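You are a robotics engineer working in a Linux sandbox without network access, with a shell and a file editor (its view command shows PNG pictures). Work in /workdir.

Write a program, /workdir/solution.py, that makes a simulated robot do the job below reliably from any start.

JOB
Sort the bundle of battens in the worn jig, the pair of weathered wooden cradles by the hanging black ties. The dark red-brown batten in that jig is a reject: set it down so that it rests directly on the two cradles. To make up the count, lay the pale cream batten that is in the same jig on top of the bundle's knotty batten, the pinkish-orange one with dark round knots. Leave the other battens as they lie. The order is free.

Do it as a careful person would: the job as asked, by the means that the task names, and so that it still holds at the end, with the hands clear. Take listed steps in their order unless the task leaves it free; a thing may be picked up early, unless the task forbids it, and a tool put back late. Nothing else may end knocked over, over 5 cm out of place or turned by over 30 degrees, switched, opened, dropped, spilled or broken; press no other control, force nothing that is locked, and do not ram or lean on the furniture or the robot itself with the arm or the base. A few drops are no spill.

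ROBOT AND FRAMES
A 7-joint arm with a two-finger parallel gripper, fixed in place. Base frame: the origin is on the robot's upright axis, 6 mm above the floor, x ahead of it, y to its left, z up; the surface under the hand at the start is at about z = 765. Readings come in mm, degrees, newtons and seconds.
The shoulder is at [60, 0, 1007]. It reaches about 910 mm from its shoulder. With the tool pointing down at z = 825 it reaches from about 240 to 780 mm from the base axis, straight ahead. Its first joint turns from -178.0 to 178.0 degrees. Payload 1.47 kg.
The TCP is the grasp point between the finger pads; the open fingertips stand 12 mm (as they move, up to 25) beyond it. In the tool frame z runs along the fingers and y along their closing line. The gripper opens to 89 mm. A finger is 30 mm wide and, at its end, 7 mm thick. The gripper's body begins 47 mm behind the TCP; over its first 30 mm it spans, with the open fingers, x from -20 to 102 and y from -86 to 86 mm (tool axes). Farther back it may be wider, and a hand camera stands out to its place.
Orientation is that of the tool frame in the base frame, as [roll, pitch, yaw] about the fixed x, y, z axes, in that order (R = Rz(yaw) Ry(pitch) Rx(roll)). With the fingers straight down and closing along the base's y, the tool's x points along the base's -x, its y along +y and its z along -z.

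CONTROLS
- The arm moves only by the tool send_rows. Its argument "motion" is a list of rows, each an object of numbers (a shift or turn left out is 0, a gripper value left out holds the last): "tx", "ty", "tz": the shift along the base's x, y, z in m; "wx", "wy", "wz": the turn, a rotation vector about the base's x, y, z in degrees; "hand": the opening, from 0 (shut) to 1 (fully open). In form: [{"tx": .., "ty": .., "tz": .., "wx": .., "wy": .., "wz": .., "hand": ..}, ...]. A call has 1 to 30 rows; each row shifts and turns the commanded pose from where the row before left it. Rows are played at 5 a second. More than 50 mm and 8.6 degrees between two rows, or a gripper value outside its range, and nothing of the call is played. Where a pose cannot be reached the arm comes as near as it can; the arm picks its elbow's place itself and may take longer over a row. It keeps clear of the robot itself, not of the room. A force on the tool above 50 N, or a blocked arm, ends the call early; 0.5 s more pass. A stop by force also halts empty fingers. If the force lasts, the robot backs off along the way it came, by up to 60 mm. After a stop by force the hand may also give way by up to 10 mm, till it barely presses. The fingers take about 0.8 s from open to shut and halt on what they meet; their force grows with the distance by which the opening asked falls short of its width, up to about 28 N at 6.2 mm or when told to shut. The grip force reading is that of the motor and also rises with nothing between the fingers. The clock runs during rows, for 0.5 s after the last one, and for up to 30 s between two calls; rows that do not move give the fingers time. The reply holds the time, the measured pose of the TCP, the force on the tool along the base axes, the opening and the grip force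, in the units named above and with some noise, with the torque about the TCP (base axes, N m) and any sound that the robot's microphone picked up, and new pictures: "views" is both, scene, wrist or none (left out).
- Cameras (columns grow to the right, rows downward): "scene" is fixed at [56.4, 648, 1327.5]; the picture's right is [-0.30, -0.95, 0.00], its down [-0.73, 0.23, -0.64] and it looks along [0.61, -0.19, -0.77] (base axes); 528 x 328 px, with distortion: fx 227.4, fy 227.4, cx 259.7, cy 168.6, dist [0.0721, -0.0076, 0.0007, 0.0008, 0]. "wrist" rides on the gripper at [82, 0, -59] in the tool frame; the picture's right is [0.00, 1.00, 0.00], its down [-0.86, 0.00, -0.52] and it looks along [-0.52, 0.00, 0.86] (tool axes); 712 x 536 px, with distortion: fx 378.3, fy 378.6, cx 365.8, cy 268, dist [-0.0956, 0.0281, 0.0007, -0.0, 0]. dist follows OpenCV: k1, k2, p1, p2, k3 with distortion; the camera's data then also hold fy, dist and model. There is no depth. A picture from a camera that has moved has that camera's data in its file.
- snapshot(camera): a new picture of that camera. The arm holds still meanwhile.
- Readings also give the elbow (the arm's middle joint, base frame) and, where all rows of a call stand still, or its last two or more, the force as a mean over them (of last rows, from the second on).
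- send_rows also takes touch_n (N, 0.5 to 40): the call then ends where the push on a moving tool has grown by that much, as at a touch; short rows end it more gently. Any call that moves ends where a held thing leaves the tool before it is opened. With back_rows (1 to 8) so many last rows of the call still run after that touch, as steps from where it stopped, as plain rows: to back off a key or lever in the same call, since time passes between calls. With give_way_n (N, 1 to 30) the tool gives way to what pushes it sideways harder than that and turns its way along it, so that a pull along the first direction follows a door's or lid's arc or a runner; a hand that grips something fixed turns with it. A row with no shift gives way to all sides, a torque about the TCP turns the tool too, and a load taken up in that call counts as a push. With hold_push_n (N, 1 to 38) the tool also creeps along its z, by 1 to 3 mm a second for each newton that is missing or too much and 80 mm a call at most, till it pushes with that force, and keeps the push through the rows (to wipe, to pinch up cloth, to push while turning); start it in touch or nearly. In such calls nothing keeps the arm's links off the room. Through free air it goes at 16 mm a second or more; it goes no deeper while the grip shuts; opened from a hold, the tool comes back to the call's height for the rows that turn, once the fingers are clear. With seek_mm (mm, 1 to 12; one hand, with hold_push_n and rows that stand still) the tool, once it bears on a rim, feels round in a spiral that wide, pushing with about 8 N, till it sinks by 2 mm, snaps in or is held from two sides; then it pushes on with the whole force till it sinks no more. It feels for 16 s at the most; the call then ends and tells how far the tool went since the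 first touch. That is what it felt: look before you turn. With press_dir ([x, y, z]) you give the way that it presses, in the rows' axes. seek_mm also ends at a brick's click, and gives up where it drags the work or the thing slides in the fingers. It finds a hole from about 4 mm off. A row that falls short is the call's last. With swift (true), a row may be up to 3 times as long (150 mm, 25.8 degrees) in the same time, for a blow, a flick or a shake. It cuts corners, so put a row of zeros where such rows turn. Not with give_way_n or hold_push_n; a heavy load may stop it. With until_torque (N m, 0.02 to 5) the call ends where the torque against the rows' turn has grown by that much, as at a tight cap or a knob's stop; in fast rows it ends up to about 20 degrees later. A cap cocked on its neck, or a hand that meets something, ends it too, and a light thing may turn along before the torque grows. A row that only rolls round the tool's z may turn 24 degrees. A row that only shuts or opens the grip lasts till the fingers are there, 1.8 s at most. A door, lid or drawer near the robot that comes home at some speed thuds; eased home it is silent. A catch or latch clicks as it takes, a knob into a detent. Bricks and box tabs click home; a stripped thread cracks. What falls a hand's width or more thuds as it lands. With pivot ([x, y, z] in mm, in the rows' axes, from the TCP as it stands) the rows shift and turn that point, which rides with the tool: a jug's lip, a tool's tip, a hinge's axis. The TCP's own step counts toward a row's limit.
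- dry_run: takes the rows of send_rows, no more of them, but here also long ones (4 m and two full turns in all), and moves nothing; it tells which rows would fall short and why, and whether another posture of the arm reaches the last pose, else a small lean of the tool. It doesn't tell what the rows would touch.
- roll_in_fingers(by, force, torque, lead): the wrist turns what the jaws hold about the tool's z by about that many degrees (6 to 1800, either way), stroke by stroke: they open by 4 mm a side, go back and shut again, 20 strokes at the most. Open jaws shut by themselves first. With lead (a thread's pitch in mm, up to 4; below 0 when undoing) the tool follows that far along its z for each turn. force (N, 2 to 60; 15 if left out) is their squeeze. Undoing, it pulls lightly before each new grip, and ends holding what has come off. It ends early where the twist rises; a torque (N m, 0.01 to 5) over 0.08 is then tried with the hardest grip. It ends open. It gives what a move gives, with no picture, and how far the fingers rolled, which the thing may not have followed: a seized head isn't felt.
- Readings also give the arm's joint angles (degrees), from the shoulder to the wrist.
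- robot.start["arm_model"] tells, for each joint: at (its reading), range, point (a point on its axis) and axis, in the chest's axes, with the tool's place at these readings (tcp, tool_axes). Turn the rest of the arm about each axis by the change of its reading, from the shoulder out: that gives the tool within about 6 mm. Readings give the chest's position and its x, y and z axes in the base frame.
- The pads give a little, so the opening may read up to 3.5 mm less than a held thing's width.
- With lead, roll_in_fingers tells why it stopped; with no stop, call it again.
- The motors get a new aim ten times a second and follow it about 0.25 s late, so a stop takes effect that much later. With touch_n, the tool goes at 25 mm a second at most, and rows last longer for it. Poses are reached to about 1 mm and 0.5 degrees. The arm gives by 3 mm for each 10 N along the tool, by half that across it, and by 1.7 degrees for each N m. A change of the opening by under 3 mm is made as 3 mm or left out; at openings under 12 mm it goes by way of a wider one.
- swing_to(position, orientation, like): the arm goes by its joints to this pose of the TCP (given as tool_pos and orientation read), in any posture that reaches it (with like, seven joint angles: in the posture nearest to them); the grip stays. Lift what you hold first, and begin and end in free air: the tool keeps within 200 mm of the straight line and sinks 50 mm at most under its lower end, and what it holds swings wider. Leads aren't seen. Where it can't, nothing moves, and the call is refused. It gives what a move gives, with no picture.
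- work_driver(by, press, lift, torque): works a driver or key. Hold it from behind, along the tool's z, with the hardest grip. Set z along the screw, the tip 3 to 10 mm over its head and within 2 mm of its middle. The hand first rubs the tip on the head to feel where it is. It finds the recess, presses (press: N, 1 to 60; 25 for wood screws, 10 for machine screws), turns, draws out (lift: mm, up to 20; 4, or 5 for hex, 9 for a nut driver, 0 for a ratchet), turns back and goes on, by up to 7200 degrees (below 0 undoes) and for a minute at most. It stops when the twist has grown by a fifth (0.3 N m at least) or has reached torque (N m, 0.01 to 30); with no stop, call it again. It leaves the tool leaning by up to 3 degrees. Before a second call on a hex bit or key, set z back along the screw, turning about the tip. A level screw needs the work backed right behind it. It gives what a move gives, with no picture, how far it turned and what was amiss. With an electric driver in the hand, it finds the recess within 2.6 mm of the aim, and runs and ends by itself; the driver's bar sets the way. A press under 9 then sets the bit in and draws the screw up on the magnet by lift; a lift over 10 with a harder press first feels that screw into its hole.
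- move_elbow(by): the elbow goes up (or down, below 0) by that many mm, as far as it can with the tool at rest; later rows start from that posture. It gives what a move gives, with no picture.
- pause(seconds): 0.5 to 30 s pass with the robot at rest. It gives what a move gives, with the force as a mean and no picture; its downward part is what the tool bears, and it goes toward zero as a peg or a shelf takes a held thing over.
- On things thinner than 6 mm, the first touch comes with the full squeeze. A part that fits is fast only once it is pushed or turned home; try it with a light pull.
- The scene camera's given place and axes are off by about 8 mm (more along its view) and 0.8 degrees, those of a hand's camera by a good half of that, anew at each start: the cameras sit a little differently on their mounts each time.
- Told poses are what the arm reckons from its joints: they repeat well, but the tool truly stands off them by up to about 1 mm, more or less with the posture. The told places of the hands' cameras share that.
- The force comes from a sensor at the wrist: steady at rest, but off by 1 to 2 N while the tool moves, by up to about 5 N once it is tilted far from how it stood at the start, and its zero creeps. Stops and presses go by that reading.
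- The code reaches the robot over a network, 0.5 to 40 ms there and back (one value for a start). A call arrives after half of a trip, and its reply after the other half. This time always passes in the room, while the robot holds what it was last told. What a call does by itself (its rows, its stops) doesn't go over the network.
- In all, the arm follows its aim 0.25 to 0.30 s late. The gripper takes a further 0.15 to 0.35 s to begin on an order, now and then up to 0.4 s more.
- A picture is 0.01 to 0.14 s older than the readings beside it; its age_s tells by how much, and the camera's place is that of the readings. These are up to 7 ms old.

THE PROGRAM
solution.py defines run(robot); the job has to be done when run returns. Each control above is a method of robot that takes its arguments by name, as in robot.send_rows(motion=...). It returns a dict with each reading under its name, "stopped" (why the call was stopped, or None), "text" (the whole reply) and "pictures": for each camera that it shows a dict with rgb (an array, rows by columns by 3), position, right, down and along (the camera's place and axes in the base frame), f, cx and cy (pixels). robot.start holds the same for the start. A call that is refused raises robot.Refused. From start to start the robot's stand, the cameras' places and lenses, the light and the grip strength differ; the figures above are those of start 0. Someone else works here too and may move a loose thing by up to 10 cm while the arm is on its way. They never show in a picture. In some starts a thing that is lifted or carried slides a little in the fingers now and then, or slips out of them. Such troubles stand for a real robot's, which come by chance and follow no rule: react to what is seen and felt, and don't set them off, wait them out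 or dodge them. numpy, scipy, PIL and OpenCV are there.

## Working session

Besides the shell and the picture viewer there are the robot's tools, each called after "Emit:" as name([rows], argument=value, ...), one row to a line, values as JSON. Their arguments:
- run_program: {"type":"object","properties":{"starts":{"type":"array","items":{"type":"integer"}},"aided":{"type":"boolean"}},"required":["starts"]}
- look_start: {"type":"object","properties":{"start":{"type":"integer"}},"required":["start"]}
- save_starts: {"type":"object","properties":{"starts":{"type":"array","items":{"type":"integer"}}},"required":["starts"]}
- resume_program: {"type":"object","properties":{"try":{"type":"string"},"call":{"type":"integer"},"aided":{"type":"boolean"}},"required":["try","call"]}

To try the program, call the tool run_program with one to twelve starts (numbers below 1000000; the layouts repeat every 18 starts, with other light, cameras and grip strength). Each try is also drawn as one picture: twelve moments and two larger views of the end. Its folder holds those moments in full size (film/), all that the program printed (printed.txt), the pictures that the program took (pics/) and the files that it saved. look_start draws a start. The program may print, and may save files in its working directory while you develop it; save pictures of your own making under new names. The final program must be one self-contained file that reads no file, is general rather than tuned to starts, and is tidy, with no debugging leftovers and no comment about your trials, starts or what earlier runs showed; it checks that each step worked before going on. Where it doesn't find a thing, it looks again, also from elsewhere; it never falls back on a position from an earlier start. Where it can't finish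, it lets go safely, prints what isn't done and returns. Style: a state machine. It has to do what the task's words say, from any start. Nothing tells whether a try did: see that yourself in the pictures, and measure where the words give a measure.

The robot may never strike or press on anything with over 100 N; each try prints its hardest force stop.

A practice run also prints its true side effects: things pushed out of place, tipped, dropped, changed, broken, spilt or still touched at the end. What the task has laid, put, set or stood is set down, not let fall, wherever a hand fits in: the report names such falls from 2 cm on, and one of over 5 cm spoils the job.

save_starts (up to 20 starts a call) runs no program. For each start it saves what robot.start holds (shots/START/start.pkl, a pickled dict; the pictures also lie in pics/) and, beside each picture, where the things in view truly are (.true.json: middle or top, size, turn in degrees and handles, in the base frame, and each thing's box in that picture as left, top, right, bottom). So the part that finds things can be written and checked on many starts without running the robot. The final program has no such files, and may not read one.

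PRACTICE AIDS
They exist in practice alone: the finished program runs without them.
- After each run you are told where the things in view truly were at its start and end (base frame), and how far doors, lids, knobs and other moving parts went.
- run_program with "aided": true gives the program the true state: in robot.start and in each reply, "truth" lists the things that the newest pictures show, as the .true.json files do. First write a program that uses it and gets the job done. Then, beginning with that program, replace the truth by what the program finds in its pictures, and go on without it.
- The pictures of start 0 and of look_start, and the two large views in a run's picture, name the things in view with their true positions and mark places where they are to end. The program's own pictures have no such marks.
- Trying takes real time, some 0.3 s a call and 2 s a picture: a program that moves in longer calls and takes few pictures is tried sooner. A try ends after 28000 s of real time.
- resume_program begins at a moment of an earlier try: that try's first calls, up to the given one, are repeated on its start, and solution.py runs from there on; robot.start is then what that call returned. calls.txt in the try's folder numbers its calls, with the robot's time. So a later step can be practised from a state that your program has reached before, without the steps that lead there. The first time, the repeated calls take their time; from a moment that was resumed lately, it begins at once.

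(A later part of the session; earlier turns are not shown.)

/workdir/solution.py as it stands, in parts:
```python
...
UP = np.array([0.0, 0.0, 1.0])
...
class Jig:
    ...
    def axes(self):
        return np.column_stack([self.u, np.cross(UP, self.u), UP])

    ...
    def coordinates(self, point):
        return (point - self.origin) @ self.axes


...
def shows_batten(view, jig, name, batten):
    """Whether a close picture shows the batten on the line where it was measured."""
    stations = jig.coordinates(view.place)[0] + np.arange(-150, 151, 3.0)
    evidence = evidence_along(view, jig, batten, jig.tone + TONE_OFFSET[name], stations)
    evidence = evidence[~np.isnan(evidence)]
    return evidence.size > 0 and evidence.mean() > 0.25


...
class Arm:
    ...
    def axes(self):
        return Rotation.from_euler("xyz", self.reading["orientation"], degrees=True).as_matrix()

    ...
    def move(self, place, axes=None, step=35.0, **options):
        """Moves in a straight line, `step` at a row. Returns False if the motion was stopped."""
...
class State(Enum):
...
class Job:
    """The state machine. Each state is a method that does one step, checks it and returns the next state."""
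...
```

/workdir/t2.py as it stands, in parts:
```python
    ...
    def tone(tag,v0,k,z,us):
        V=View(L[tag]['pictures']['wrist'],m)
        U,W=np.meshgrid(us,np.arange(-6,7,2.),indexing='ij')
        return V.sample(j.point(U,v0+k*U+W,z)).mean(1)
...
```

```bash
        return State.SET_DOWN if self.holding else State.LET_GO

    def still_held(self):
        force, _ = self.arm.load()
        self.holding = self.arm.opening > THICKNESS - 6
        return self.holding and self.empty_load[0][2] - force[2] > MIN_WEIGHT

    def approach(self):
        """Goes down over the batten, and checks that it still lies where it was measured."""
        place, axes = self.pose_over_batten(0)
        self.arm.swing(within_reach(np.r_[place[:2], self.jig.origin[2] + SAFE_HEIGHT], axes), axes)
        above_all = max(top for _, top in self.obstacles(self.move.name)) + 3 * CLEARANCE - self.move.batten.z
        if not self.arm.move(within_reach(place + max(above_all, 3 * CLEARANCE) * UP, axes), axes):
            return self.give_way("the way down is blocked")
        view = self.arm.view()
        view.correct(self.mount)
        if not shows_batten(view, self.jig, self.move.name, self.move.batten):
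            return self.give_way("it is not where it was")
        return State.FEEL_HEIGHT

    def feel_height(self):
        """Touches the batten's top with the fingertips, and corrects its height."""
        self.arm.set_opening(self.move.batten.width / 2)
        place, axes = self.pose_over_batten(12)
        if not (self.arm.move(place + 10 * UP, axes, step=8.0, touch_n=8.0) and self.arm.settle(place, axes, 8.0)):
            return self.give_way("the hand does not get over it")
        if not self.arm.feel_down(24, 3.0):
            return self.give_way("its top is not felt")
        self.move.batten.z += self.arm.place[2] - self.pose_over_batten(0)[0][2]
        return State.GRIP

    def grip(self):
        batten = self.move.batten
        self.arm.settle(*self.pose_over_batten(8))
        self.arm.set_opening(batten.width + 2 * JAW_PLAY)
        if not self.arm.move(*self.pose_over_batten(-self.move.depth), step=4.0, touch_n=5.0):
            return self.give_way("the fingers do not get down beside it")
        self.empty_load = self.arm.load()
        self.arm.set_opening(0)
        if not THICKNESS - 6 < self.arm.opening < WIDTH + 6:
            return self.give_way("the jaws did not shut on one batten")
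        self.holding = True
        return State.LIFT if self.move.lifts else State.DRAW_NEARER

    def draw_nearer(self):
        """Slides a batten along the cradles to where its middle can be reached."""
        place, axes = self.move.pose(self.jig, self.move.goal, 0)
        self.arm.move(np.r_[place[:2], self.arm.place[2]], axes, step=5.0, touch_n=12.0)
        return State.LET_GO

    def lift(self):
        """Lifts the batten a little, and checks by its weight that it hangs free and balanced."""
        self.arm.move(self.arm.place + 12 * UP, step=4.0)
        force, torque = (now - empty for now, empty in zip(self.arm.load(), self.empty_load))
        if not self.still_held():
            return self.give_way("it did not come up")
        along = self.move.batten.direction(self.jig)
        lever = torque @ np.cross(UP, along) / -force[2]
        expected = (self.move.batten.point(self.jig, self.move.batten.middle) - self.arm.place) @ along
        if abs(lever - expected) > MAX_IMBALANCE:
            return self.give_way("it is not held at its middle")
        return State.CARRY

    def carry_path(self):
        """Poses from the lift to over the goal: low as far as the way is free, then over what lies between."""
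        move = self.move
        start, axes = self.pose_over_batten(-move.depth)
        end, end_axes = move.pose(self.jig, move.goal, -move.depth)
        swept = min(move.batten.span[0], move.goal.span[0]), max(move.batten.span[1], move.goal.span[1])
        between = [(span, top) for span, top in self.obstacles(move.name)
                   if span[0] < swept[1] - BEVEL and span[1] > swept[0] + BEVEL]
        underside = move.batten.z_at(move.batten.middle) - move.batten.thickness
        rise = max([0.0, end[2] - start[2]] + [top - underside for _, top in between]) + CLEARANCE
        free = min((move.batten.span[0] - span[1] - FINGER_ROOM for span, _ in between), default=0.0)
        if free > 0:
            start = start - free * self.jig.axes[:, 1]
            yield start + CLEARANCE * UP, axes
        yield start + rise * UP, axes
        yield np.r_[end[:2], start[2] + rise], end_axes

    def carry(self):
        for place, axes in self.carry_path():
            arrived = self.arm.move(place, axes, step=12.0)
            if not self.still_held():
                return self.give_way("it slipped")
            if not arrived:
                return self.give_way("it was stopped on its way")
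        self.arm.settle(*self.move.pose(self.jig, self.move.goal, CLEARANCE - self.move.depth), step=10.0)
        return State.SET_DOWN if self.still_held() else self.give_way("it slipped")

    def set_down(self):
        """Lowers the batten until it is felt to land, and on until the hand no longer bears its weight."""
        self.arm.feel_down(6 * THICKNESS, 4.0)
        for _ in range(6):
            force, _ = self.arm.load()
            if force[2] > self.empty_load[0][2] - 1.0:
                break
            self.arm.move(self.arm.place - UP)
        return State.LET_GO

    def let_go(self):
        """Opens the jaws just enough, and draws the fingers straight up from between the battens."""
        if self.move and self.arm.place[2] < self.jig.origin[2] + SAFE_HEIGHT / 2:
            if self.arm.opening < self.move.batten.width + JAW_PLAY:
                self.arm.set_opening(max(self.arm.opening, self.move.batten.width) + 2 * JAW_PLAY - 4)
            self.holding = False
            self.arm.move(self.arm.place + 40 * UP, step=10.0)
            self.arm.move(within_reach(self.arm.place + 60 * UP, self.arm.axes))
        return State.SURVEY

    def report(self):
        goals = {"pale": "the pale batten lies on the knotty one", "dark": "the dark batten rests on the cradles"}
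        for name, goal in goals.items():
            print(("done: " if self.is_done(name) else "NOT done: ") + goal)
        return State.END


def run(robot):
    Job(robot).run()
EOF
cat > t6.py <<'EOF'
from dev import *
from solution import *
import time,sys
np.set_printoptions(precision=1,suppress=True,linewidth=200)
E={}
for s,L in logs():
    c,u,v=frame(L)
    V={k:View(L[k]['pictures']['wrist'],L[k]['grip_width']) for k in('mid','near','far','spin','side','mid_dark','far_end','near_end','overpale','overdark','over2pale','over2dark')}
    t0=time.time(); m=calibrate([V[k] for k in('mid','near','far','spin','side')]); t1=time.time()
    for k in V: V[k].correct(m)
    j=Jig(c-119*v+44*UP,u,None)
    U,W=np.meshgrid(np.arange(-200,200,5.),np.arange(63,75,2.),indexing='ij'); j.tone=np.nanmedian(V['mid'].sample(j.point(U,W,22)).reshape(-1,3),0)
    for nm in('knotty','dark','pale'):
        vs=[V[k] for k in('mid','near','far','spin','side')]
        t=truth(L['mid'])[nm]; q=j.coordinates(np.array(t['centre'])+UP*11)
        if nm=='knotty': b=measure_batten(vs,j,nm,(-25,25),(-30,30))
        else: b=measure_batten(vs,j,nm,(-WIDTH, JIG_WIDTH), (-2.5 * THICKNESS, 3.5 * THICKNESS),(0.0, -0.03, 0.03, -0.06, 0.06), ((WIDTH, THICKNESS), (THICKNESS, WIDTH)))
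        r=[b.v_at(q[0])-q[1],b.z_at(q[0])-q[2],b.near-q[0]+t['size'][0]/2,b.far-q[0]-t['size'][0]/2,b.skew*630,b.pitch*630,b.width,b.clarity*100]
        if nm!='knotty':
            for tag in('over','over2'):
              vw=V[tag+nm]
              for dv in(0,8,-8,33,-33):
                st=j.coordinates(vw.place)[0]+np.arange(-150,151,3.)
                r.append(100*np.nanmean(evidence_along(vw,j,replace(b,v=b.v+dv),j.tone+TONE_OFFSET[nm],st)))
        E.setdefault(nm,[]).append(r)
    print(s,m,round(t1-t0,1),round(time.time()-t1,1))
for k,a in E.items():
    print(k)
    for n,r in zip('dv dz near far skew pitch w clar o0 o8 o-8 o33 o-33 p0 p8 p-8 p33 p-33'.split(),np.array(a).T): print('  %5s'%n,' '.join('%5.1f'%x for x in r))
EOF
python --version; python t6.py
```

```text
Python 3.13.15
1 [ 1.4 -0.   5.1  0.4  0.2 -0.2] 1.4 5.3
2 [-0.7 -4.2 -3.5 -0.1 -0.2 -0.1] 1.2 5.2
3 [ 2.8 -0.5  3.7  0.1  0.1  0.3] 1.3 5.3
4 [ 0.1 -2.   7.4 -0.2 -0.2 -0.1] 1.3 5.6
5 [-1.9 -4.7  1.1 -0.3 -0.1  0.1] 1.4 5.5
6 [-2.2  1.5 -1.1 -0.  -0.2  0.4] 1.4 5.8
7 [ 0.6 -2.1  0.5 -0.2  0.4  0.2] 1.4 5.8
8 [ 2.6  1.3 -3.1 -0.1  0.1  0.2] 1.4 5.5
9 [-2.6  0.7 10.3 -0.  -0.2  0.5] 1.1 5.4
10 [ 2.7  2.7 -6.9 -0.1  0.1 -0.9] 1.4 5.3
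11 [  5.1  -0.5 -12.4  -0.3  -0.3  -0.4] 1.3 5.7
12 [ 3.5 -1.7  8.9  0.2  0.  -0.1] 1.4 5.8
13 [-0.2  6.3 -2.8 -0.1 -0.1  0.1] 1.3 5.3
14 [-3.3  1.5  3.4 -0.1 -0.4  0.1] 1.4 5.3
15 [ 2.9 -2.6 -8.1  0.  -0.2 -0.3] 1.4 5.4
16 [ 2.9  0.2  3.  -0.4 -0.2  0.2] 1.4 5.3
17 [-0.1 -0.8 -6.1  0.  -0.1  0. ] 1.2 5.2
18 [ 3.4  2.2 -9.9  0.3  0.3  0.4] 1.4 5.3
knotty
     dv   0.5  -0.5   1.2  -1.4   0.7   1.3   0.9   0.1   0.6   0.3   0.5  -0.1   1.0   1.8  -0.9   0.5  -0.3   0.7
     dz  -1.4   0.8   1.0   2.1   0.3   1.0  -0.5   0.9   0.1   2.6  -0.5   0.0   0.3  -1.3  -0.4   0.6  -1.1   2.1
   near   0.8  -1.4   1.3  -0.8  -3.0  -2.4   0.4   2.1  -0.9   1.1  -1.3   0.7   0.8  -5.4  -1.5  -1.4  -3.0  -1.7
    far  -2.2  -4.4   1.3  -3.8  -3.0   0.6  -5.6  -3.9  -0.9  -7.9  -4.3  -2.3  -2.2  -5.4  -4.5  -1.4  -3.0  -4.7
   skew  -5.8 -11.3  -6.6 -11.8  -2.5  -5.9  -1.0 -11.3 -11.6  -6.3  -8.5  -6.4  -6.9  -2.0  -4.2  -8.2  -0.4  -8.4
  pitch  -3.0   0.2   0.1   0.7   1.0  -1.3  -0.3   0.6  -0.3  -1.4  -0.2  -1.4  -0.4   0.3  -1.2  -0.9   0.5  -1.4
      w  32.0  32.0  32.0  32.0  32.0  32.0  32.0  32.0  32.0  32.0  32.0  32.0  32.0  32.0  32.0  32.0  32.0  32.0
   clar  78.6  79.0  79.5  81.3  78.5  81.0  80.3  79.3  80.4  78.6  79.6  81.4  80.8  80.5  82.0  80.5  81.0  82.4
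dark
     dv  -1.4  -1.6  -0.2  -1.7  -0.6  -0.2  -0.6  -1.6   0.4  -0.8  -1.2  -1.0   0.1   0.8  -1.5  -0.1  -1.4   0.7
     dz  -1.9  -0.1   0.5   0.7  -0.4   0.3  -1.7  -0.3   0.1   2.3  -1.4  -1.2  -0.8  -1.1  -2.4  -0.4  -2.4   0.1
   near  -1.5   0.5  -0.7   0.5  -0.8  -4.2  -0.7   0.1  -0.1  -0.8  -0.4   2.5  -0.8  -3.7  -2.9  -3.0  -0.8  -0.5
    far  -2.5  -0.5   1.3  -0.5  -1.8   0.8  -4.7  -3.9  -1.1  -4.8  -1.4   1.5  -1.8  -4.7  -3.9  -4.0   1.2  -1.5
   skew   0.2  -5.8  -0.9  -6.2   2.9   0.2   4.5  -6.1  -5.8  -0.6  -2.8  -0.3  -1.4   3.2   1.5  -3.0   5.4  -2.3
  pitch  -2.4  -1.2  -0.7  -0.7  -0.3  -1.6   0.3  -0.7  -0.9  -2.3  -1.1  -3.3   0.3  -0.4  -0.4   0.4  -0.4  -2.4
      w  32.0  32.0  32.0  32.0  32.0  32.0  32.0  32.0  32.0  32.0  32.0  32.0  32.0  32.0  32.0  32.0  32.0  32.0
   clar  71.6  72.7  70.6  70.6  68.8  72.7  70.6  72.1  73.1  69.5  69.0  73.7  71.3  70.9  73.8  69.2  71.7  72.2
     o0  79.6  76.9  78.3  77.5  75.5  76.9  77.6  79.3  78.0  79.9  78.7  80.5  78.7  77.4  77.8  77.4  73.3  78.1
     o8  22.3  14.8  24.5  17.2  17.2  19.4  20.9  22.4  16.9  22.5  25.9  28.3  17.8  19.7  22.3  25.4  16.9  25.2
    o-8  51.4  17.2  24.0  12.9  16.7  22.7  22.6  15.0  16.7  14.4  23.6  24.5  18.4  18.2  17.4  21.0  22.0  19.7
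    o33   4.3   3.6   7.8   6.0   4.2   3.1   5.0   4.0   1.9   8.5   6.7  12.7   6.5   7.3   6.1   5.5   3.1   5.0
   o-33  15.1  12.0  14.4  28.3  23.7  24.9  25.0  13.9  18.8  16.3  23.6  16.4  25.4  22.0  20.5  22.9  10.3  19.6
     p0  79.1  77.0  75.3  79.8  74.2  78.0  73.1  81.5  75.9  82.1  75.9  79.0  74.9  70.9  79.2  72.1  76.1  75.8
     p8  32.3  23.9  28.9  26.8  24.3  26.0  27.6  31.8  24.6  29.9  31.1  33.3  23.7  26.9  28.6  32.1  26.0  28.5
    p-8  19.6  15.6  19.0  10.1  15.9  25.9  18.6  12.5  14.2  14.7  20.0  18.7  14.1  15.0  14.1  19.9  13.6  19.7
    p33   7.2   6.2  15.9   9.1   5.8   4.2   8.0   7.6   3.0  15.7  10.6  23.2  10.2  10.0   9.5   8.4   5.7   8.8
   p-33  14.2  10.8  13.5  19.5  18.0  24.5  16.7  13.3  16.4  17.7  18.2  16.1  18.9  22.3  21.5  23.6  15.8  15.8
pale
     dv  -0.5   0.1   1.1  -0.7   0.8   0.9  -0.0  -0.8   1.1  -0.6  -0.2   0.4   1.1   1.3   0.4   1.2   0.8   0.7
     dz  -3.7  -0.3  -0.6  -0.0  -1.4   0.1  -1.9  -1.4   0.2   2.2  -2.7  -3.5  -1.3  -2.5  -4.4  -0.9  -4.3  -0.5
   near  -1.7   1.1  -1.8   1.7  -1.3  -4.5   1.6   0.8   0.6   1.2   1.5  -1.9   0.5  -1.1  -3.8  -1.7  -0.6  -1.5
    far   2.3  -0.9   5.2   2.7   2.7   2.5  -0.4   1.8   1.6  -0.8   2.5  -0.9   1.5  -0.1   0.2   2.3   3.4  -0.5
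   skew   1.1  -5.6  -0.1  -5.6   3.8   1.0   5.3  -5.6  -5.2   0.0  -2.0  -0.3  -0.3   4.2   1.8  -1.4   6.1  -1.8
  pitch  -0.9  -1.1   0.3  -1.0  -0.7  -1.6  -0.9  -0.0  -1.3  -2.6  -0.7  -0.2  -1.2  -0.7  -0.7  -0.6  -0.6  -0.3
      w  32.0  32.0  32.0  32.0  32.0  32.0  32.0  32.0  32.0  32.0  32.0  32.0  32.0  32.0  32.0  32.0  32.0  32.0
   clar  72.1  74.3  80.7  82.1  77.9  77.3  78.2  78.7  79.1  79.7  73.9  80.0  77.0  77.7  83.3  78.4  78.1  82.9
     o0  63.3  65.4  73.6  76.8  69.8  70.1  79.2  68.9  73.1  75.2  76.1  77.4  72.9  78.0  74.0  70.2  68.0  78.4
     o8   6.0   4.4   5.5   5.7   5.0   7.9   6.3   7.1   5.6   8.3   7.7   7.3   4.3   6.1   5.1   7.2   4.3   8.1
    o-8  20.5  15.2  24.7  10.5  25.9  20.0  18.1   7.2  14.5   8.1  15.2  17.0  16.0  33.8  11.9  16.2  24.2   9.6
    o33   1.1   0.3   0.3   0.2   0.3   0.5   0.7   0.8   0.6   0.7   0.3   0.5   0.9   0.5   0.5   0.3   0.4   0.3
   o-33  17.1   6.7   6.8   7.1   6.2   9.0  15.8  15.0  13.3  17.3   5.9   9.8  17.1  12.0   9.2   8.8   9.0   8.8
     p0  56.0  57.9  70.5  75.2  64.8  66.0  75.4  65.0  72.4  69.3  72.1  74.0  67.0  65.9  68.4  65.1  59.8  75.8
     p8   7.6   4.4   5.9   6.2   5.1   7.8   6.8   6.4   5.9   6.8   8.7   7.4   4.4   7.3   5.4   7.5   5.4   7.1
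    p-8  10.1  12.5  23.0   9.7  21.4  25.8  16.5   8.5  15.7  10.4  16.1  18.3  16.3  11.0  13.7  11.5  16.1  13.6
    p33   1.1   0.3   0.4   0.4   0.4   0.8   0.7   0.7   0.5   0.4   0.4   0.5   0.5   0.3   0.3   0.4   0.5   0.3
   p-33  13.2   3.6  10.4   4.8   5.3  14.3  12.0  10.0   4.9   9.7   6.7  14.4   8.4   6.3   6.0   7.8   8.7   7.7
```

```bash
cd /workdir && sed -i 's/evidence.mean() > 0.25/evidence.mean() > 0.4/' solution.py && cp solution.py final.py && cat > tail.py <<'EOF'


# ---- development logging
import pickle, time
_f = open('notes.txt', 'w')
def note(*a): _f.write(' '.join(map(str, a)) + '\n'); _f.flush()
np.set_printoptions(precision=1, suppress=True, linewidth=200)
FAULT = globals().get('FAULT')
class Spy:
    def __init__(s, r): s.r = r; s.start = r.start; s.Refused = r.Refused; s.job = None; s.seen = {}; s.pics = []; s.calls = 0
    def __getattr__(s, n):
        def f(**k):
            q = getattr(s.r, n)(**k); s.calls += 1
            if q.get('stopped'): note('      stopped', q['stopped'][:90], q.get('wrist_force'))
            if n == 'snapshot': s.pics.append((s.job.arm.opening, q['pictures']))
            j = s.job.jig
            for t in q.get('truth', []):
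                if j is not None and s.job.surveys and t['name'] != 'wooden batten':
                    key = (tuple(t.get('centre', t.get('top'))), t['yaw'], t.get('tilt'))
                    if s.seen.get(t['name']) != key and (t['name'][:4] != getattr(s.job.move, 'name', '')[:4] or not s.job.holding or n == 'pause'):
                        s.seen[t['name']] = key
                        note('      truth', t['name'][:6], j.coordinates(np.array(key[0], float) + 11 * UP), round(t['yaw'] - np.degrees(np.arctan2(j.u[1], j.u[0])), 1), t.get('tilt'))
            return q
        return f
def run(robot):
    spy = Spy(robot); job = spy.job = Job(spy)
    def wrap(name):
        inner = getattr(job, name)
        def f():
            if FAULT: FAULT(job, name, robot)
            t = time.process_time(); nxt = inner(); a = job.arm; r = a.reading
            note(name, '->', nxt.name, 't', r['clock'], 'cpu', round(time.process_time() - t, 1), job.jig.coordinates(a.place) if job.jig else '', 'F', r['wrist_force'], 'w', r['grip_width'], 'J', np.array(r['joint angles']).round())
            if name in ('find_jig', 'centre_on_bundle') and job.jig: note('   jig', job.jig.origin, round(np.degrees(np.arctan2(job.jig.u[1], job.jig.u[0])), 2), job.jig.tone.round(2).tolist())
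            if name == 'survey':
                for k, b in job.battens.items():
                    note('   ', k, b and 'v %.1f skew %.1f z %.1f pitch %.1f w %d ends %.0f %.0f mid %.0f clar %.2f' % (b.v, b.skew * 630, b.z, b.pitch * 630, b.width, b.near, b.far, b.middle, b.clarity))
            if name == 'plan' and nxt is State.APPROACH: m = job.move; note('   ', m.name, m.lean, m.offset, m.lifts, 'goal v %.1f z %.1f' % (m.goal.v, m.goal.z))
            if name == 'feel_height': note('    z', round(job.move.batten.z, 1))
            if name == 'lift': note('    torque', job.jig.axes.T @ (np.array(r['torque']) - job.empty_load[1]) * 1000 / 5.7)
            return nxt
        setattr(job, name, f)
    for st in State:
        if st is not State.END: wrap(st.name.lower())
    try: job.run()
    finally: pickle.dump((spy.pics, job.mount, job.jig and (job.jig.origin, job.jig.u, job.jig.tone)), open('log.pkl', 'wb'))
EOF
cat final.py tail.py > solution.py
```

```text
(no output)
```

Emit:
run_program(starts=[19,24], aided=true)

```text
start 19: the program ran to its end; ended at 159 s after 120 calls; force stops 0; side effects: none; picture: runs/007_start19/film.png
truly, at the start (base frame, mm): dark heartwood batten middle [658.0, 24.0, 881.0], turned -51.0 degrees; worn bundling jig top [696.0, 56.0, 826.0], turned -51.0 degrees; pale sapwood batten middle [747.0, 97.0, 837.0], turned -51.0 degrees; knotty batten middle [612.0, -29.0, 859.0], turned -52.0 degrees; wooden batten middle [610.0, -26.0, 837.0], turned -52.0 degrees; wooden batten middle [636.0, -6.0, 859.0], turned -52.0 degrees; wooden batten middle [654.0, 24.0, 859.0], turned -52.0 degrees
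truly, at the end (base frame, mm): dark heartwood batten middle [711.0, 56.0, 837.0], turned -52.0 degrees; worn bundling jig top [696.0, 56.0, 826.0], turned -51.0 degrees; pale sapwood batten middle [609.0, -25.0, 881.0], turned -52.0 degrees; knotty batten middle [612.0, -29.0, 859.0], turned -52.0 degrees; wooden batten middle [636.0, -6.0, 859.0], turned -52.0 degrees; wooden batten middle [654.0, 24.0, 859.0], turned -52.0 degrees; wooden batten middle [610.0, -26.0, 837.0], turned -52.0 degrees; wooden batten middle [638.0, -8.0, 837.0], turned -52.0 degrees; wooden batten middle [666.0, 9.0, 837.0], turned -52.0 degrees
done: the pale batten lies on the knotty one
done: the dark batten rests on the cradles

start 24: the program ran to its end; ended at 164 s after 120 calls; force stops 0; side effects: none; picture: runs/007_start24/film.png
truly, at the start (base frame, mm): dark heartwood batten middle [729.0, 111.0, 885.0], turned -45.0 degrees; worn bundling jig top [764.0, 147.0, 830.0], turned -45.0 degrees; pale sapwood batten middle [810.0, 193.0, 841.0], turned -45.0 degrees; knotty batten middle [689.0, 53.0, 863.0], turned -46.0 degrees; wooden batten middle [687.0, 56.0, 841.0], turned -46.0 degrees; wooden batten middle [710.0, 79.0, 863.0], turned -46.0 degrees; wooden batten middle [725.0, 110.0, 863.0], turned -46.0 degrees
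truly, at the end (base frame, mm): dark heartwood batten middle [782.0, 148.0, 841.0], turned -45.0 degrees; worn bundling jig top [764.0, 147.0, 830.0], turned -45.0 degrees; pale sapwood batten middle [686.0, 57.0, 885.0], turned -46.0 degrees; knotty batten middle [689.0, 53.0, 863.0], turned -46.0 degrees; wooden batten middle [710.0, 79.0, 863.0], turned -46.0 degrees; wooden batten middle [725.0, 110.0, 863.0], turned -46.0 degrees; wooden batten middle [687.0, 56.0, 841.0], turned -46.0 degrees; wooden batten middle [713.0, 77.0, 841.0], turned -46.0 degrees; wooden batten middle [739.0, 97.0, 841.0], turned -46.0 degrees
done: the pale batten lies on the knotty one
done: the dark batten rests on the cradles
```

```bash
cd /workdir && cat runs/007_start24/notes.txt | cut -c1-190
```

```text
find_jig -> CENTRE_ON_BUNDLE t 0.0 cpu 0.7 [  41.4 -306.7  221.6] F [0.0, 0.0, 0.0] w 88.8 J [-36. -19.  16. 115.   5.  84. 158.]
   jig [616.6 135.8 870. ] -45.0 [4.53000020980835, 0.3700000047683716, -0.019999999552965164]
centre_on_bundle -> SURVEY t 8.1 cpu 0.9 [-227.4   18.6  317.3] F [0.2, 0.0, 0.3] w 88.8 J [ 27.  20.  -3.  55.  -1. 105.  69.]
   jig [695.9  47.4 870. ] -45.23 [4.619999885559082, 0.2800000011920929, 0.11999999731779099]
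      truth dark h [-21.8  68.3  26. ] 0.2 0
      truth worn b [-22.7 118.5 -29. ] 0.2 None
      truth pale s [-22.9 183.5 -18. ] 0.2 0
      truth knotty [-8.8 -1.   4. ] -0.8 0
survey -> PLAN t 18.2 cpu 7.6 [-19.  -36.1 285.5] F [-0.3, -0.8, -0.1] w 88.8 J [ 18.   1. -17.  97.  10.  52. -17.]
    knotty v -0.1 skew -1.9 z 4.0 pitch 0.4 w 32 ends -667 641 mid -13 clar 0.82
    pale v 183.8 skew 4.4 z -19.7 pitch -0.8 w 32 ends -652 608 mid -22 clar 0.79
    dark v 67.5 skew 3.5 z 25.2 pitch 0.3 w 32 ends -658 605 mid -26 clar 0.72
plan -> APPROACH t 18.2 cpu 0.0 [-19.  -36.1 285.5] F [-0.3, -0.8, -0.1] w 88.8 J [ 18.   1. -17.  97.  10.  52. -17.]
    pale 35 25 True goal v -0.1 z 26.0
approach -> FEEL_HEIGHT t 29.7 cpu 0.0 [-73.7 161.6 121.4] F [0.3, -0.5, 0.2] w 88.8 J [ 42.  50. -31.  54. -10.  66.  71.]
      stopped stopped in row 8: the force on the tool changed by as much as was asked; the commanded pos [0.6, -0.2, 0.6]
feel_height -> GRIP t 42.3 cpu 0.0 [-61.  184.   11.3] F [0.6, -0.2, 0.6] w 15.6 J [ 39.  61. -29.  52.  -9.  59.  75.]
    z -17.9
      truth pale s [-22.2 184.3 -18. ] 0.2 0
grip -> LIFT t 51.9 cpu 0.0 [-61.2 183.6  -7.3] F [1.1, -0.2, 0.4] w 32.0 J [ 39.  62. -29.  52.  -9.  57.  76.]
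      truth pale s [-22.9 183.5  -6. ] 0.2 0
      truth pale s [-22.9 183.5  -7. ] 0.2 0
lift -> CARRY t 55.6 cpu 0.0 [-61.3 183.5   3.5] F [0.8, -0.6, -5.3] w 32.0 J [ 39.  62. -29.  51.  -9.  59.  76.]
    torque [-5.1 39.7 -1.8]
      truth pale s [-22.8 142.5   4. ] 0.2 0
      truth pale s [-22.8 143.9  69. ] 1.2 0
      truth pale s [-13.7  -0.3  70. ] -0.8 0
      truth pale s [-13.7  -0.3  48. ] 0.2 0
carry -> SET_DOWN t 70.5 cpu 0.0 [-52.4   0.1  57.8] F [0.7, -0.8, -5.2] w 32.0 J [ 52.  23. -40. 109. -26.  39.  80.]
      stopped stopped in row 14: the force on the tool changed by as much as was asked; the commanded po [0.2, -0.7, -2.1]
      truth pale s [-13.7  -0.3  26. ] 0.2 0
set_down -> LET_GO t 76.8 cpu 0.0 [-52.7   0.1  36.6] F [0.1, -0.6, 0.2] w 32.0 J [ 52.  25. -40. 110. -27.  36.  82.]
      truth pale s [-13.7  -0.3  26. ] -0.8 0
let_go -> SURVEY t 81.2 cpu 0.0 [-52.1   0.4 136. ] F [0.7, -0.2, 0.3] w 51.6 J [ 53.  17. -40. 103. -26.  49.  76.]
survey -> PLAN t 93.0 cpu 5.6 [-18.9 -36.  284.8] F [0.2, -0.4, -0.1] w 88.8 J [ 21.   1. -20.  96.  10.  53. -18.]
    knotty v -0.1 skew -1.9 z 4.0 pitch 0.4 w 32 ends -667 641 mid -13 clar 0.82
    pale v -0.7 skew -1.7 z 24.4 pitch -0.1 w 32 ends -643 620 mid -12 clar 0.76
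    dark v 67.6 skew 3.4 z 25.2 pitch -0.5 w 32 ends -658 608 mid -25 clar 0.75
plan -> APPROACH t 93.0 cpu 0.0 [-18.9 -36.  284.8] F [0.2, -0.4, -0.1] w 88.8 J [ 21.   1. -20.  96.  10.  53. -18.]
    dark 15 0 True goal v 132.0 z -18.0
approach -> FEEL_HEIGHT t 102.5 cpu 0.0 [-32.1  67.1 118.9] F [0.9, -0.3, -0.6] w 88.8 J [ 25.  36. -16.  68.  -3.  70.  58.]
      stopped stopped in row 9: the force on the tool changed by as much as was asked; the commanded pos [0.1, -0.6, 1.2]
feel_height -> GRIP t 112.1 cpu 0.0 [-31.3  67.   54.3] F [0.1, -0.6, 1.2] w 15.6 J [ 25.  37. -16.  76.  -4.  60.  59.]
    z 26.2
      truth dark h [-22.5  67.6  26. ] 0.2 0
grip -> LIFT t 121.0 cpu 0.0 [-31.   67.2  35.6] F [1.5, 1.0, 0.5] w 32.0 J [ 25.  38. -16.  78.  -3.  57.  60.]
      truth dark h [-23.2  66.9  37. ] 0.2 0
lift -> CARRY t 125.2 cpu 0.0 [-31.7  66.8  46.4] F [0.6, -0.4, -5.4] w 32.0 J [ 25.  37. -16.  78.  -4.  58.  60.]
    torque [-6.3 16.1 -3.5]
      truth dark h [-22.5  67.6  48. ] 0.2 0
      truth dark h [-10.7 132.   49. ] 0.2 1
      truth dark h [-10.  132.7   3. ] 0.2 0
carry -> SET_DOWN t 135.9 cpu 0.0 [-19.1 132.3  11.9] F [0.3, -0.5, -5.7] w 32.0 J [ 22.  57. -14.  48.  -1.  68.  61.]
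      stopped stopped in row 13: the force on the tool changed by as much as was asked; the commanded po [0.1, 0.1, -3.6]
      truth dark h [-10.7 132.  -18. ] 0.2 0
      truth dark h [-10.  132.7 -18. ] 0.2 0
set_down -> LET_GO t 144.1 cpu 0.0 [-19.2 132.1  -8.4] F [1.7, 0.5, 0.0] w 32.0 J [ 22.  58. -14.  51.  -1.  65.  61.]
      truth dark h [-10.7 132.  -18. ] 0.2 0
let_go -> SURVEY t 148.9 cpu 0.0 [-33.  110.4  88.7] F [0.7, 0.2, 0.8] w 51.6 J [ 24.  47. -15.  54.  -2.  72.  60.]
survey -> PLAN t 164.0 cpu 5.7 [-18.6 -35.1 284.5] F [0.0, -0.4, 0.0] w 88.8 J [ 15.   1. -14.  97.  10.  52. -18.]
    knotty v -0.1 skew -1.9 z 4.0 pitch 0.4 w 32 ends -667 641 mid -13 clar 0.82
    pale v -0.4 skew -2.1 z 25.6 pitch 0.6 w 32 ends -640 620 mid -10 clar 0.74
    dark v 132.6 skew -0.9 z -17.6 pitch -1.2 w 32 ends -643 620 mid -12 clar 0.77
plan -> REPORT t 164.0 cpu 0.0 [-18.6 -35.1 284.5] F [0.0, -0.4, 0.0] w 88.8 J [ 15.   1. -14.  97.  10.  52. -18.]
report -> END t 164.0 cpu 0.0 [-18.6 -35.1 284.5] F [0.0, -0.4, 0.0] w 88.8 J [ 15.   1. -14.  97.  10.  52. -18.]
```

View /workdir/runs/007_start24/film.png

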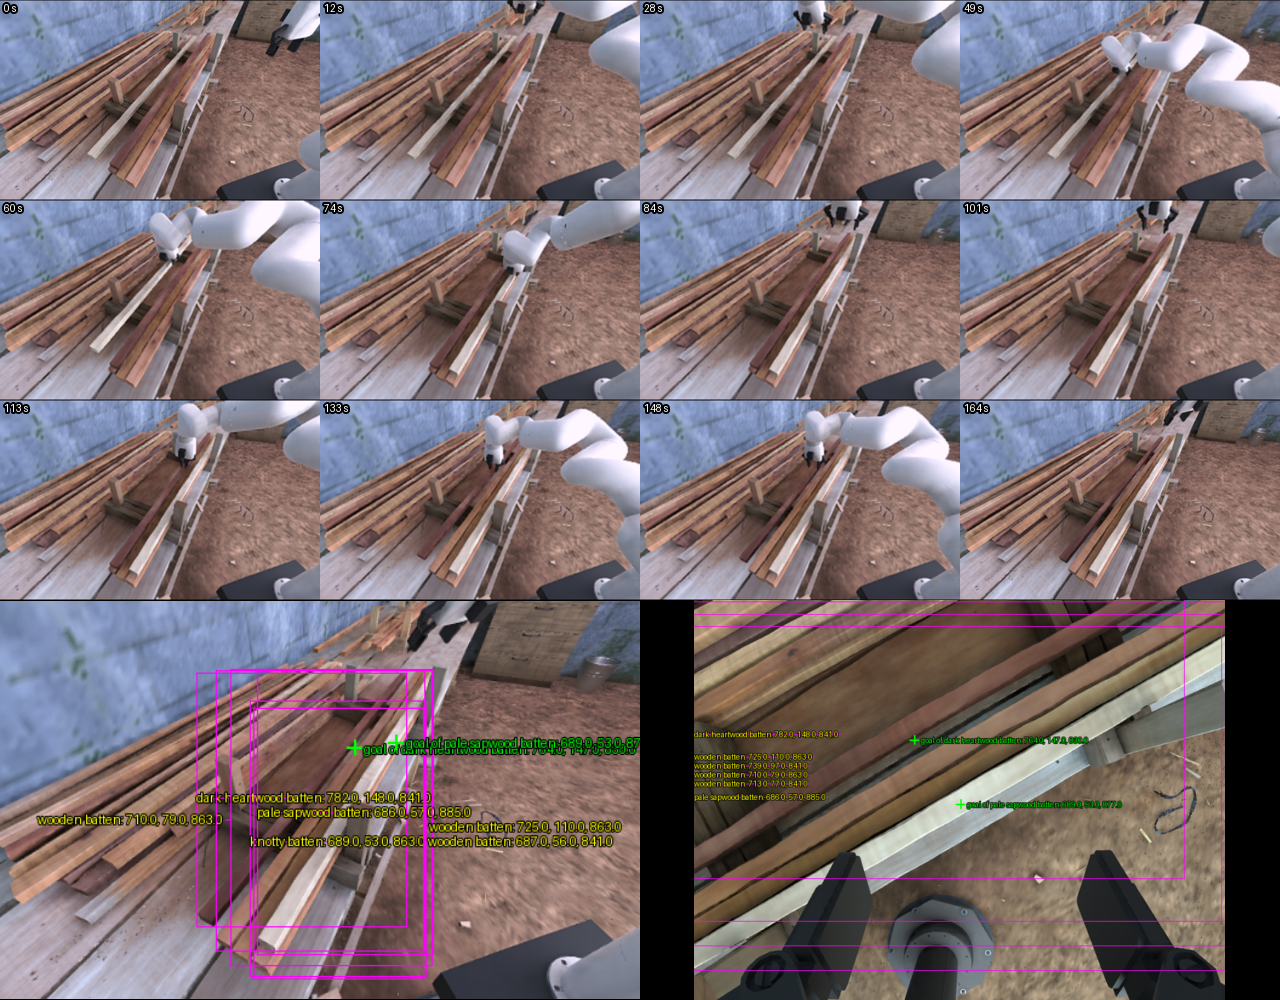

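Emit:
run_program(starts=[101,102,103,104,105,106,107,108,109,110,111,112])

```text
start 101: the program ran to its end; ended at 163 s after 122 calls; force stops 0; side effects: none; picture: runs/008_start101/film.png
truly, at the start (base frame, mm): dark heartwood batten middle [665.0, 164.0, 880.0], turned -40.0 degrees; pale sapwood batten middle [739.0, 252.0, 836.0], turned -40.0 degrees; knotty batten middle [630.0, 103.0, 858.0], turned -41.0 degrees; wooden batten middle [627.0, 106.0, 836.0], turned -41.0 degrees; wooden batten middle [649.0, 131.0, 858.0], turned -41.0 degrees
truly, at the end (base frame, mm): dark heartwood batten middle [716.0, 203.0, 836.0], turned -40.0 degrees; worn bundling jig top [697.0, 202.0, 825.0], turned -40.0 degrees; pale sapwood batten middle [628.0, 104.0, 880.0], turned -41.0 degrees; knotty batten middle [630.0, 103.0, 858.0], turned -41.0 degrees; wooden batten middle [649.0, 131.0, 858.0], turned -41.0 degrees; wooden batten middle [662.0, 163.0, 858.0], turned -41.0 degrees; wooden batten middle [627.0, 106.0, 836.0], turned -41.0 degrees; wooden batten middle [652.0, 129.0, 836.0], turned -41.0 degrees; wooden batten middle [676.0, 151.0, 836.0], turned -41.0 degrees
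done: the pale batten lies on the knotty one
done: the dark batten rests on the cradles

start 102: the program ran to its end; ended at 171 s after 122 calls; force stops 0; side effects: none; picture: runs/008_start102/film.png
truly, at the start (base frame, mm): dark heartwood batten middle [655.0, 157.0, 894.0], turned -49.0 degrees; worn bundling jig top [693.0, 190.0, 839.0], turned -49.0 degrees; pale sapwood batten middle [742.0, 232.0, 850.0], turned -49.0 degrees; knotty batten middle [612.0, 102.0, 872.0], turned -50.0 degrees; wooden batten middle [609.0, 105.0, 850.0], turned -50.0 degrees; wooden batten middle [634.0, 126.0, 872.0], turned -50.0 degrees; wooden batten middle [652.0, 156.0, 872.0], turned -50.0 degrees
truly, at the end (base frame, mm): dark heartwood batten middle [717.0, 186.0, 850.0], turned -50.0 degrees; worn bundling jig top [693.0, 190.0, 839.0], turned -49.0 degrees; pale sapwood batten middle [616.0, 99.0, 894.0], turned -50.0 degrees; knotty batten middle [612.0, 102.0, 872.0], turned -50.0 degrees; wooden batten middle [634.0, 126.0, 872.0], turned -50.0 degrees; wooden batten middle [652.0, 156.0, 872.0], turned -50.0 degrees; wooden batten middle [609.0, 105.0, 850.0], turned -50.0 degrees; wooden batten middle [637.0, 124.0, 850.0], turned -50.0 degrees; wooden batten middle [664.0, 142.0, 850.0], turned -50.0 degrees
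done: the pale batten lies on the knotty one
done: the dark batten rests on the cradles

start 103: the program ran to its end; ended at 176 s after 122 calls; force stops 0; side effects: none; picture: runs/008_start103/film.png
truly, at the start (base frame, mm): dark heartwood batten middle [628.0, -40.0, 893.0], turned -51.0 degrees; worn bundling jig top [667.0, -8.0, 838.0], turned -51.0 degrees; pale sapwood batten middle [718.0, 32.0, 849.0], turned -51.0 degrees; knotty batten middle [583.0, -93.0, 871.0], turned -52.0 degrees; wooden batten middle [581.0, -90.0, 849.0], turned -52.0 degrees; wooden batten middle [606.0, -70.0, 871.0], turned -52.0 degrees; wooden batten middle [625.0, -41.0, 871.0], turned -52.0 degrees; wooden batten middle [609.0, -72.0, 849.0], turned -52.0 degrees
truly, at the end (base frame, mm): dark heartwood batten middle [686.0, -10.0, 849.0], turned -51.0 degrees; worn bundling jig top [667.0, -8.0, 838.0], turned -51.0 degrees; pale sapwood batten middle [581.0, -90.0, 893.0], turned -52.0 degrees; knotty batten middle [583.0, -93.0, 871.0], turned -52.0 degrees; wooden batten middle [606.0, -70.0, 871.0], turned -52.0 degrees; wooden batten middle [625.0, -41.0, 871.0], turned -52.0 degrees; wooden batten middle [581.0, -90.0, 849.0], turned -52.0 degrees; wooden batten middle [609.0, -72.0, 849.0], turned -52.0 degrees; wooden batten middle [637.0, -55.0, 849.0], turned -52.0 degrees
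done: the pale batten lies on the knotty one
done: the dark batten rests on the cradles

start 104: the program ran to its end; ended at 163 s after 122 calls; force stops 0; side effects: none; picture: runs/008_start104/film.png
truly, at the start (base frame, mm): dark heartwood batten middle [554.0, 85.0, 886.0], turned -46.0 degrees; worn bundling jig top [590.0, 120.0, 832.0], turned -46.0 degrees; pale sapwood batten middle [637.0, 166.0, 842.0], turned -46.0 degrees; knotty batten middle [514.0, 28.0, 864.0], turned -46.0 degrees; wooden batten middle [535.0, 54.0, 864.0], turned -46.0 degrees; wooden batten middle [511.0, 31.0, 842.0], turned -46.0 degrees; wooden batten middle [551.0, 84.0, 864.0], turned -46.0 degrees; wooden batten middle [564.0, 71.0, 842.0], turned -46.0 degrees
truly, at the end (base frame, mm): dark heartwood batten middle [612.0, 118.0, 842.0], turned -46.0 degrees; worn bundling jig top [590.0, 120.0, 832.0], turned -46.0 degrees; pale sapwood batten middle [515.0, 30.0, 886.0], turned -46.0 degrees; knotty batten middle [514.0, 28.0, 864.0], turned -46.0 degrees; wooden batten middle [535.0, 54.0, 864.0], turned -46.0 degrees; wooden batten middle [551.0, 84.0, 864.0], turned -46.0 degrees; wooden batten middle [538.0, 51.0, 842.0], turned -46.0 degrees; wooden batten middle [564.0, 71.0, 842.0], turned -46.0 degrees
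done: the pale batten lies on the knotty one
done: the dark batten rests on the cradles

start 105: the program ran to its end; ended at 171 s after 122 calls; force stops 0; side effects: none; picture: runs/008_start105/film.png
truly, at the start (base frame, mm): dark heartwood batten middle [637.0, 145.0, 880.0], turned -50.0 degrees; worn bundling jig top [676.0, 177.0, 825.0], turned -50.0 degrees; pale sapwood batten middle [725.0, 219.0, 836.0], turned -50.0 degrees; knotty batten middle [593.0, 91.0, 858.0], turned -50.0 degrees; wooden batten middle [616.0, 114.0, 858.0], turned -50.0 degrees; wooden batten middle [591.0, 94.0, 836.0], turned -50.0 degrees; wooden batten middle [634.0, 144.0, 858.0], turned -50.0 degrees
truly, at the end (base frame, mm): dark heartwood batten middle [697.0, 175.0, 836.0], turned -50.0 degrees; worn bundling jig top [676.0, 177.0, 825.0], turned -50.0 degrees; pale sapwood batten middle [600.0, 83.0, 880.0], turned -51.0 degrees; knotty batten middle [594.0, 91.0, 858.0], turned -50.0 degrees; wooden batten middle [616.0, 114.0, 858.0], turned -50.0 degrees; wooden batten middle [634.0, 144.0, 858.0], turned -50.0 degrees; wooden batten middle [591.0, 94.0, 836.0], turned -50.0 degrees; wooden batten middle [619.0, 112.0, 836.0], turned -50.0 degrees; wooden batten middle [646.0, 130.0, 836.0], turned -50.0 degrees
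done: the pale batten lies on the knotty one
done: the dark batten rests on the cradles

start 106: the program ran to its end; ended at 171 s after 118 calls; force stops 0; side effects: none; picture: runs/008_start106/film.png
truly, at the start (base frame, mm): dark heartwood batten middle [640.0, -27.0, 883.0], turned -51.0 degrees; worn bundling jig top [679.0, 4.0, 828.0], turned -51.0 degrees; pale sapwood batten middle [730.0, 45.0, 839.0], turned -51.0 degrees; knotty batten middle [595.0, -80.0, 861.0], turned -52.0 degrees; wooden batten middle [637.0, -28.0, 861.0], turned -52.0 degrees; wooden batten middle [618.0, -57.0, 861.0], turned -52.0 degrees; wooden batten middle [592.0, -77.0, 839.0], turned -52.0 degrees; wooden batten middle [648.0, -42.0, 839.0], turned -52.0 degrees; bark splinter middle [528.0, 477.0, 770.0], turned -51.0 degrees; wooden batten middle [821.0, 269.0, 801.0], turned -55.0 degrees
truly, at the end (base frame, mm): dark heartwood batten middle [701.0, 0.0, 839.0], turned -52.0 degrees; worn bundling jig top [679.0, 4.0, 828.0], turned -51.0 degrees; pale sapwood batten middle [593.0, -81.0, 883.0], turned -52.0 degrees; knotty batten middle [595.0, -80.0, 861.0], turned -52.0 degrees; wooden batten middle [618.0, -57.0, 861.0], turned -52.0 degrees; wooden batten middle [637.0, -28.0, 861.0], turned -52.0 degrees; wooden batten middle [620.0, -60.0, 839.0], turned -52.0 degrees; wooden batten middle [648.0, -42.0, 839.0], turned -52.0 degrees
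done: the pale batten lies on the knotty one
done: the dark batten rests on the cradles

start 107: the program ran to its end; ended at 165 s after 122 calls; force stops 0; side effects: none; picture: runs/008_start107/film.png
truly, at the start (base frame, mm): dark heartwood batten middle [585.0, 69.0, 889.0], turned -47.0 degrees; worn bundling jig top [621.0, 103.0, 834.0], turned -47.0 degrees; pale sapwood batten middle [668.0, 148.0, 845.0], turned -47.0 degrees; knotty batten middle [544.0, 12.0, 867.0], turned -47.0 degrees; wooden batten middle [581.0, 68.0, 867.0], turned -47.0 degrees; wooden batten middle [565.0, 37.0, 867.0], turned -47.0 degrees; wooden batten middle [541.0, 15.0, 845.0], turned -47.0 degrees; wooden batten middle [594.0, 54.0, 845.0], turned -47.0 degrees
truly, at the end (base frame, mm): dark heartwood batten middle [639.0, 102.0, 845.0], turned -47.0 degrees; worn bundling jig top [621.0, 103.0, 834.0], turned -47.0 degrees; pale sapwood batten middle [540.0, 17.0, 889.0], turned -47.0 degrees; knotty batten middle [544.0, 12.0, 867.0], turned -47.0 degrees; wooden batten middle [565.0, 37.0, 867.0], turned -47.0 degrees; wooden batten middle [581.0, 68.0, 867.0], turned -47.0 degrees; wooden batten middle [568.0, 35.0, 845.0], turned -47.0 degrees; wooden batten middle [594.0, 54.0, 845.0], turned -47.0 degrees
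done: the pale batten lies on the knotty one
done: the dark batten rests on the cradles

start 108: the program ran to its end; ended at 170 s after 121 calls; force stops 0; side effects: none; picture: runs/008_start108/film.png
truly, at the start (base frame, mm): dark heartwood batten middle [588.0, 28.0, 879.0], turned -45.0 degrees; worn bundling jig top [624.0, 64.0, 825.0], turned -45.0 degrees; pale sapwood batten middle [670.0, 110.0, 835.0], turned -45.0 degrees; knotty batten middle [549.0, -29.0, 857.0], turned -46.0 degrees; wooden batten middle [546.0, -26.0, 835.0], turned -46.0 degrees; wooden batten middle [570.0, -3.0, 857.0], turned -46.0 degrees
truly, at the end (base frame, mm): dark heartwood batten middle [641.0, 62.0, 835.0], turned -46.0 degrees; worn bundling jig top [624.0, 64.0, 825.0], turned -45.0 degrees; pale sapwood batten middle [545.0, -26.0, 879.0], turned -46.0 degrees; knotty batten middle [549.0, -29.0, 857.0], turned -46.0 degrees; wooden batten middle [570.0, -3.0, 857.0], turned -46.0 degrees; wooden batten middle [585.0, 27.0, 857.0], turned -46.0 degrees; wooden batten middle [546.0, -26.0, 835.0], turned -46.0 degrees; wooden batten middle [572.0, -6.0, 835.0], turned -46.0 degrees; wooden batten middle [598.0, 14.0, 835.0], turned -46.0 degrees
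done: the pale batten lies on the knotty one
done: the dark batten rests on the cradles

start 109: the program ran to its end; ended at 169 s after 122 calls; force stops 0; side effects: none; picture: runs/008_start109/film.png
truly, at the start (base frame, mm): dark heartwood batten middle [658.0, 24.0, 881.0], turned -51.0 degrees; worn bundling jig top [696.0, 56.0, 826.0], turned -51.0 degrees; pale sapwood batten middle [747.0, 97.0, 837.0], turned -51.0 degrees; knotty batten middle [612.0, -29.0, 859.0], turned -52.0 degrees; bark splinter middle [543.0, 528.0, 768.0], turned -51.0 degrees
truly, at the end (base frame, mm): dark heartwood batten middle [714.0, 56.0, 837.0], turned -51.0 degrees; worn bundling jig top [696.0, 56.0, 826.0], turned -51.0 degrees; pale sapwood batten middle [612.0, -29.0, 881.0], turned -52.0 degrees; knotty batten middle [612.0, -29.0, 859.0], turned -52.0 degrees; wooden batten middle [636.0, -6.0, 859.0], turned -52.0 degrees; wooden batten middle [654.0, 24.0, 859.0], turned -52.0 degrees; wooden batten middle [638.0, -8.0, 837.0], turned -52.0 degrees; wooden batten middle [666.0, 9.0, 837.0], turned -52.0 degrees
done: the pale batten lies on the knotty one
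done: the dark batten rests on the cradles

start 110: the program ran to its end; ended at 166 s after 120 calls; force stops 0; side effects: none; picture: runs/008_start110/film.png
truly, at the start (base frame, mm): dark heartwood batten middle [584.0, 58.0, 880.0], turned -39.0 degrees; worn bundling jig top [616.0, 96.0, 825.0], turned -39.0 degrees; pale sapwood batten middle [657.0, 146.0, 836.0], turned -39.0 degrees; knotty batten middle [551.0, -4.0, 858.0], turned -40.0 degrees; wooden batten middle [581.0, 56.0, 858.0], turned -40.0 degrees; wooden batten middle [569.0, 24.0, 858.0], turned -40.0 degrees; wooden batten middle [595.0, 45.0, 836.0], turned -40.0 degrees; wooden batten middle [572.0, 22.0, 836.0], turned -40.0 degrees; wooden batten middle [548.0, -1.0, 836.0], turned -40.0 degrees; wooden batten middle [701.0, 385.0, 798.0], turned -43.0 degrees; bark splinter middle [371.0, 528.0, 767.0], turned -39.0 degrees; wooden batten middle [737.0, 302.0, 797.0], turned -42.0 degrees
truly, at the end (base frame, mm): dark heartwood batten middle [633.0, 99.0, 836.0], turned -40.0 degrees; worn bundling jig top [616.0, 96.0, 825.0], turned -39.0 degrees; pale sapwood batten middle [548.0, 0.0, 880.0], turned -40.0 degrees; knotty batten middle [551.0, -4.0, 858.0], turned -40.0 degrees; wooden batten middle [569.0, 24.0, 858.0], turned -40.0 degrees; wooden batten middle [581.0, 56.0, 858.0], turned -40.0 degrees; wooden batten middle [572.0, 22.0, 836.0], turned -40.0 degrees; wooden batten middle [595.0, 45.0, 836.0], turned -40.0 degrees
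done: the pale batten lies on the knotty one
done: the dark batten rests on the cradles

start 111: the program ran to its end; ended at 170 s after 119 calls; force stops 0; side effects: none; picture: runs/008_start111/film.png
truly, at the start (base frame, mm): dark heartwood batten middle [687.0, 101.0, 884.0], turned -46.0 degrees; worn bundling jig top [723.0, 136.0, 829.0], turned -46.0 degrees; pale sapwood batten middle [770.0, 181.0, 840.0], turned -46.0 degrees; knotty batten middle [646.0, 44.0, 862.0], turned -47.0 degrees; wooden batten middle [668.0, 70.0, 862.0], turned -47.0 degrees; wooden batten middle [684.0, 100.0, 862.0], turned -47.0 degrees; wooden batten middle [644.0, 47.0, 840.0], turned -47.0 degrees; wooden batten middle [670.0, 67.0, 840.0], turned -47.0 degrees; wooden batten middle [696.0, 87.0, 840.0], turned -47.0 degrees
truly, at the end (base frame, mm): dark heartwood batten middle [740.0, 138.0, 840.0], turned -47.0 degrees; worn bundling jig top [723.0, 136.0, 829.0], turned -46.0 degrees; pale sapwood batten middle [643.0, 47.0, 884.0], turned -47.0 degrees; knotty batten middle [646.0, 44.0, 862.0], turned -47.0 degrees; wooden batten middle [668.0, 70.0, 862.0], turned -47.0 degrees; wooden batten middle [684.0, 100.0, 862.0], turned -47.0 degrees; wooden batten middle [644.0, 47.0, 840.0], turned -47.0 degrees; wooden batten middle [670.0, 67.0, 840.0], turned -47.0 degrees; wooden batten middle [696.0, 87.0, 840.0], turned -47.0 degrees
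done: the pale batten lies on the knotty one
done: the dark batten rests on the cradles

start 112: the program ran to its end; ended at 165 s after 118 calls; force stops 0; side effects: none; picture: runs/008_start112/film.png
truly, at the start (base frame, mm): dark heartwood batten middle [647.0, 106.0, 889.0], turned -39.0 degrees; worn bundling jig top [679.0, 144.0, 834.0], turned -39.0 degrees; pale sapwood batten middle [720.0, 194.0, 845.0], turned -39.0 degrees; knotty batten middle [614.0, 45.0, 867.0], turned -40.0 degrees; bark splinter middle [435.0, 577.0, 776.0], turned -39.0 degrees; wooden batten middle [644.0, 104.0, 867.0], turned -40.0 degrees; wooden batten middle [632.0, 72.0, 867.0], turned -40.0 degrees; wooden batten middle [659.0, 93.0, 845.0], turned -40.0 degrees; wooden batten middle [635.0, 70.0, 845.0], turned -40.0 degrees; wooden batten middle [611.0, 47.0, 845.0], turned -40.0 degrees; wooden batten middle [764.0, 433.0, 807.0], turned -43.0 degrees
truly, at the end (base frame, mm): dark heartwood batten middle [699.0, 145.0, 845.0], turned -40.0 degrees; worn bundling jig top [679.0, 144.0, 834.0], turned -39.0 degrees; pale sapwood batten middle [613.0, 46.0, 889.0], turned -40.0 degrees; knotty batten middle [614.0, 45.0, 867.0], turned -40.0 degrees; wooden batten middle [632.0, 72.0, 867.0], turned -40.0 degrees; wooden batten middle [644.0, 104.0, 867.0], turned -40.0 degrees; wooden batten middle [611.0, 47.0, 845.0], turned -40.0 degrees; wooden batten middle [635.0, 70.0, 845.0], turned -40.0 degrees; wooden batten middle [659.0, 93.0, 845.0], turned -40.0 degrees
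done: the pale batten lies on the knotty one
done: the dark batten rests on the cradles
```

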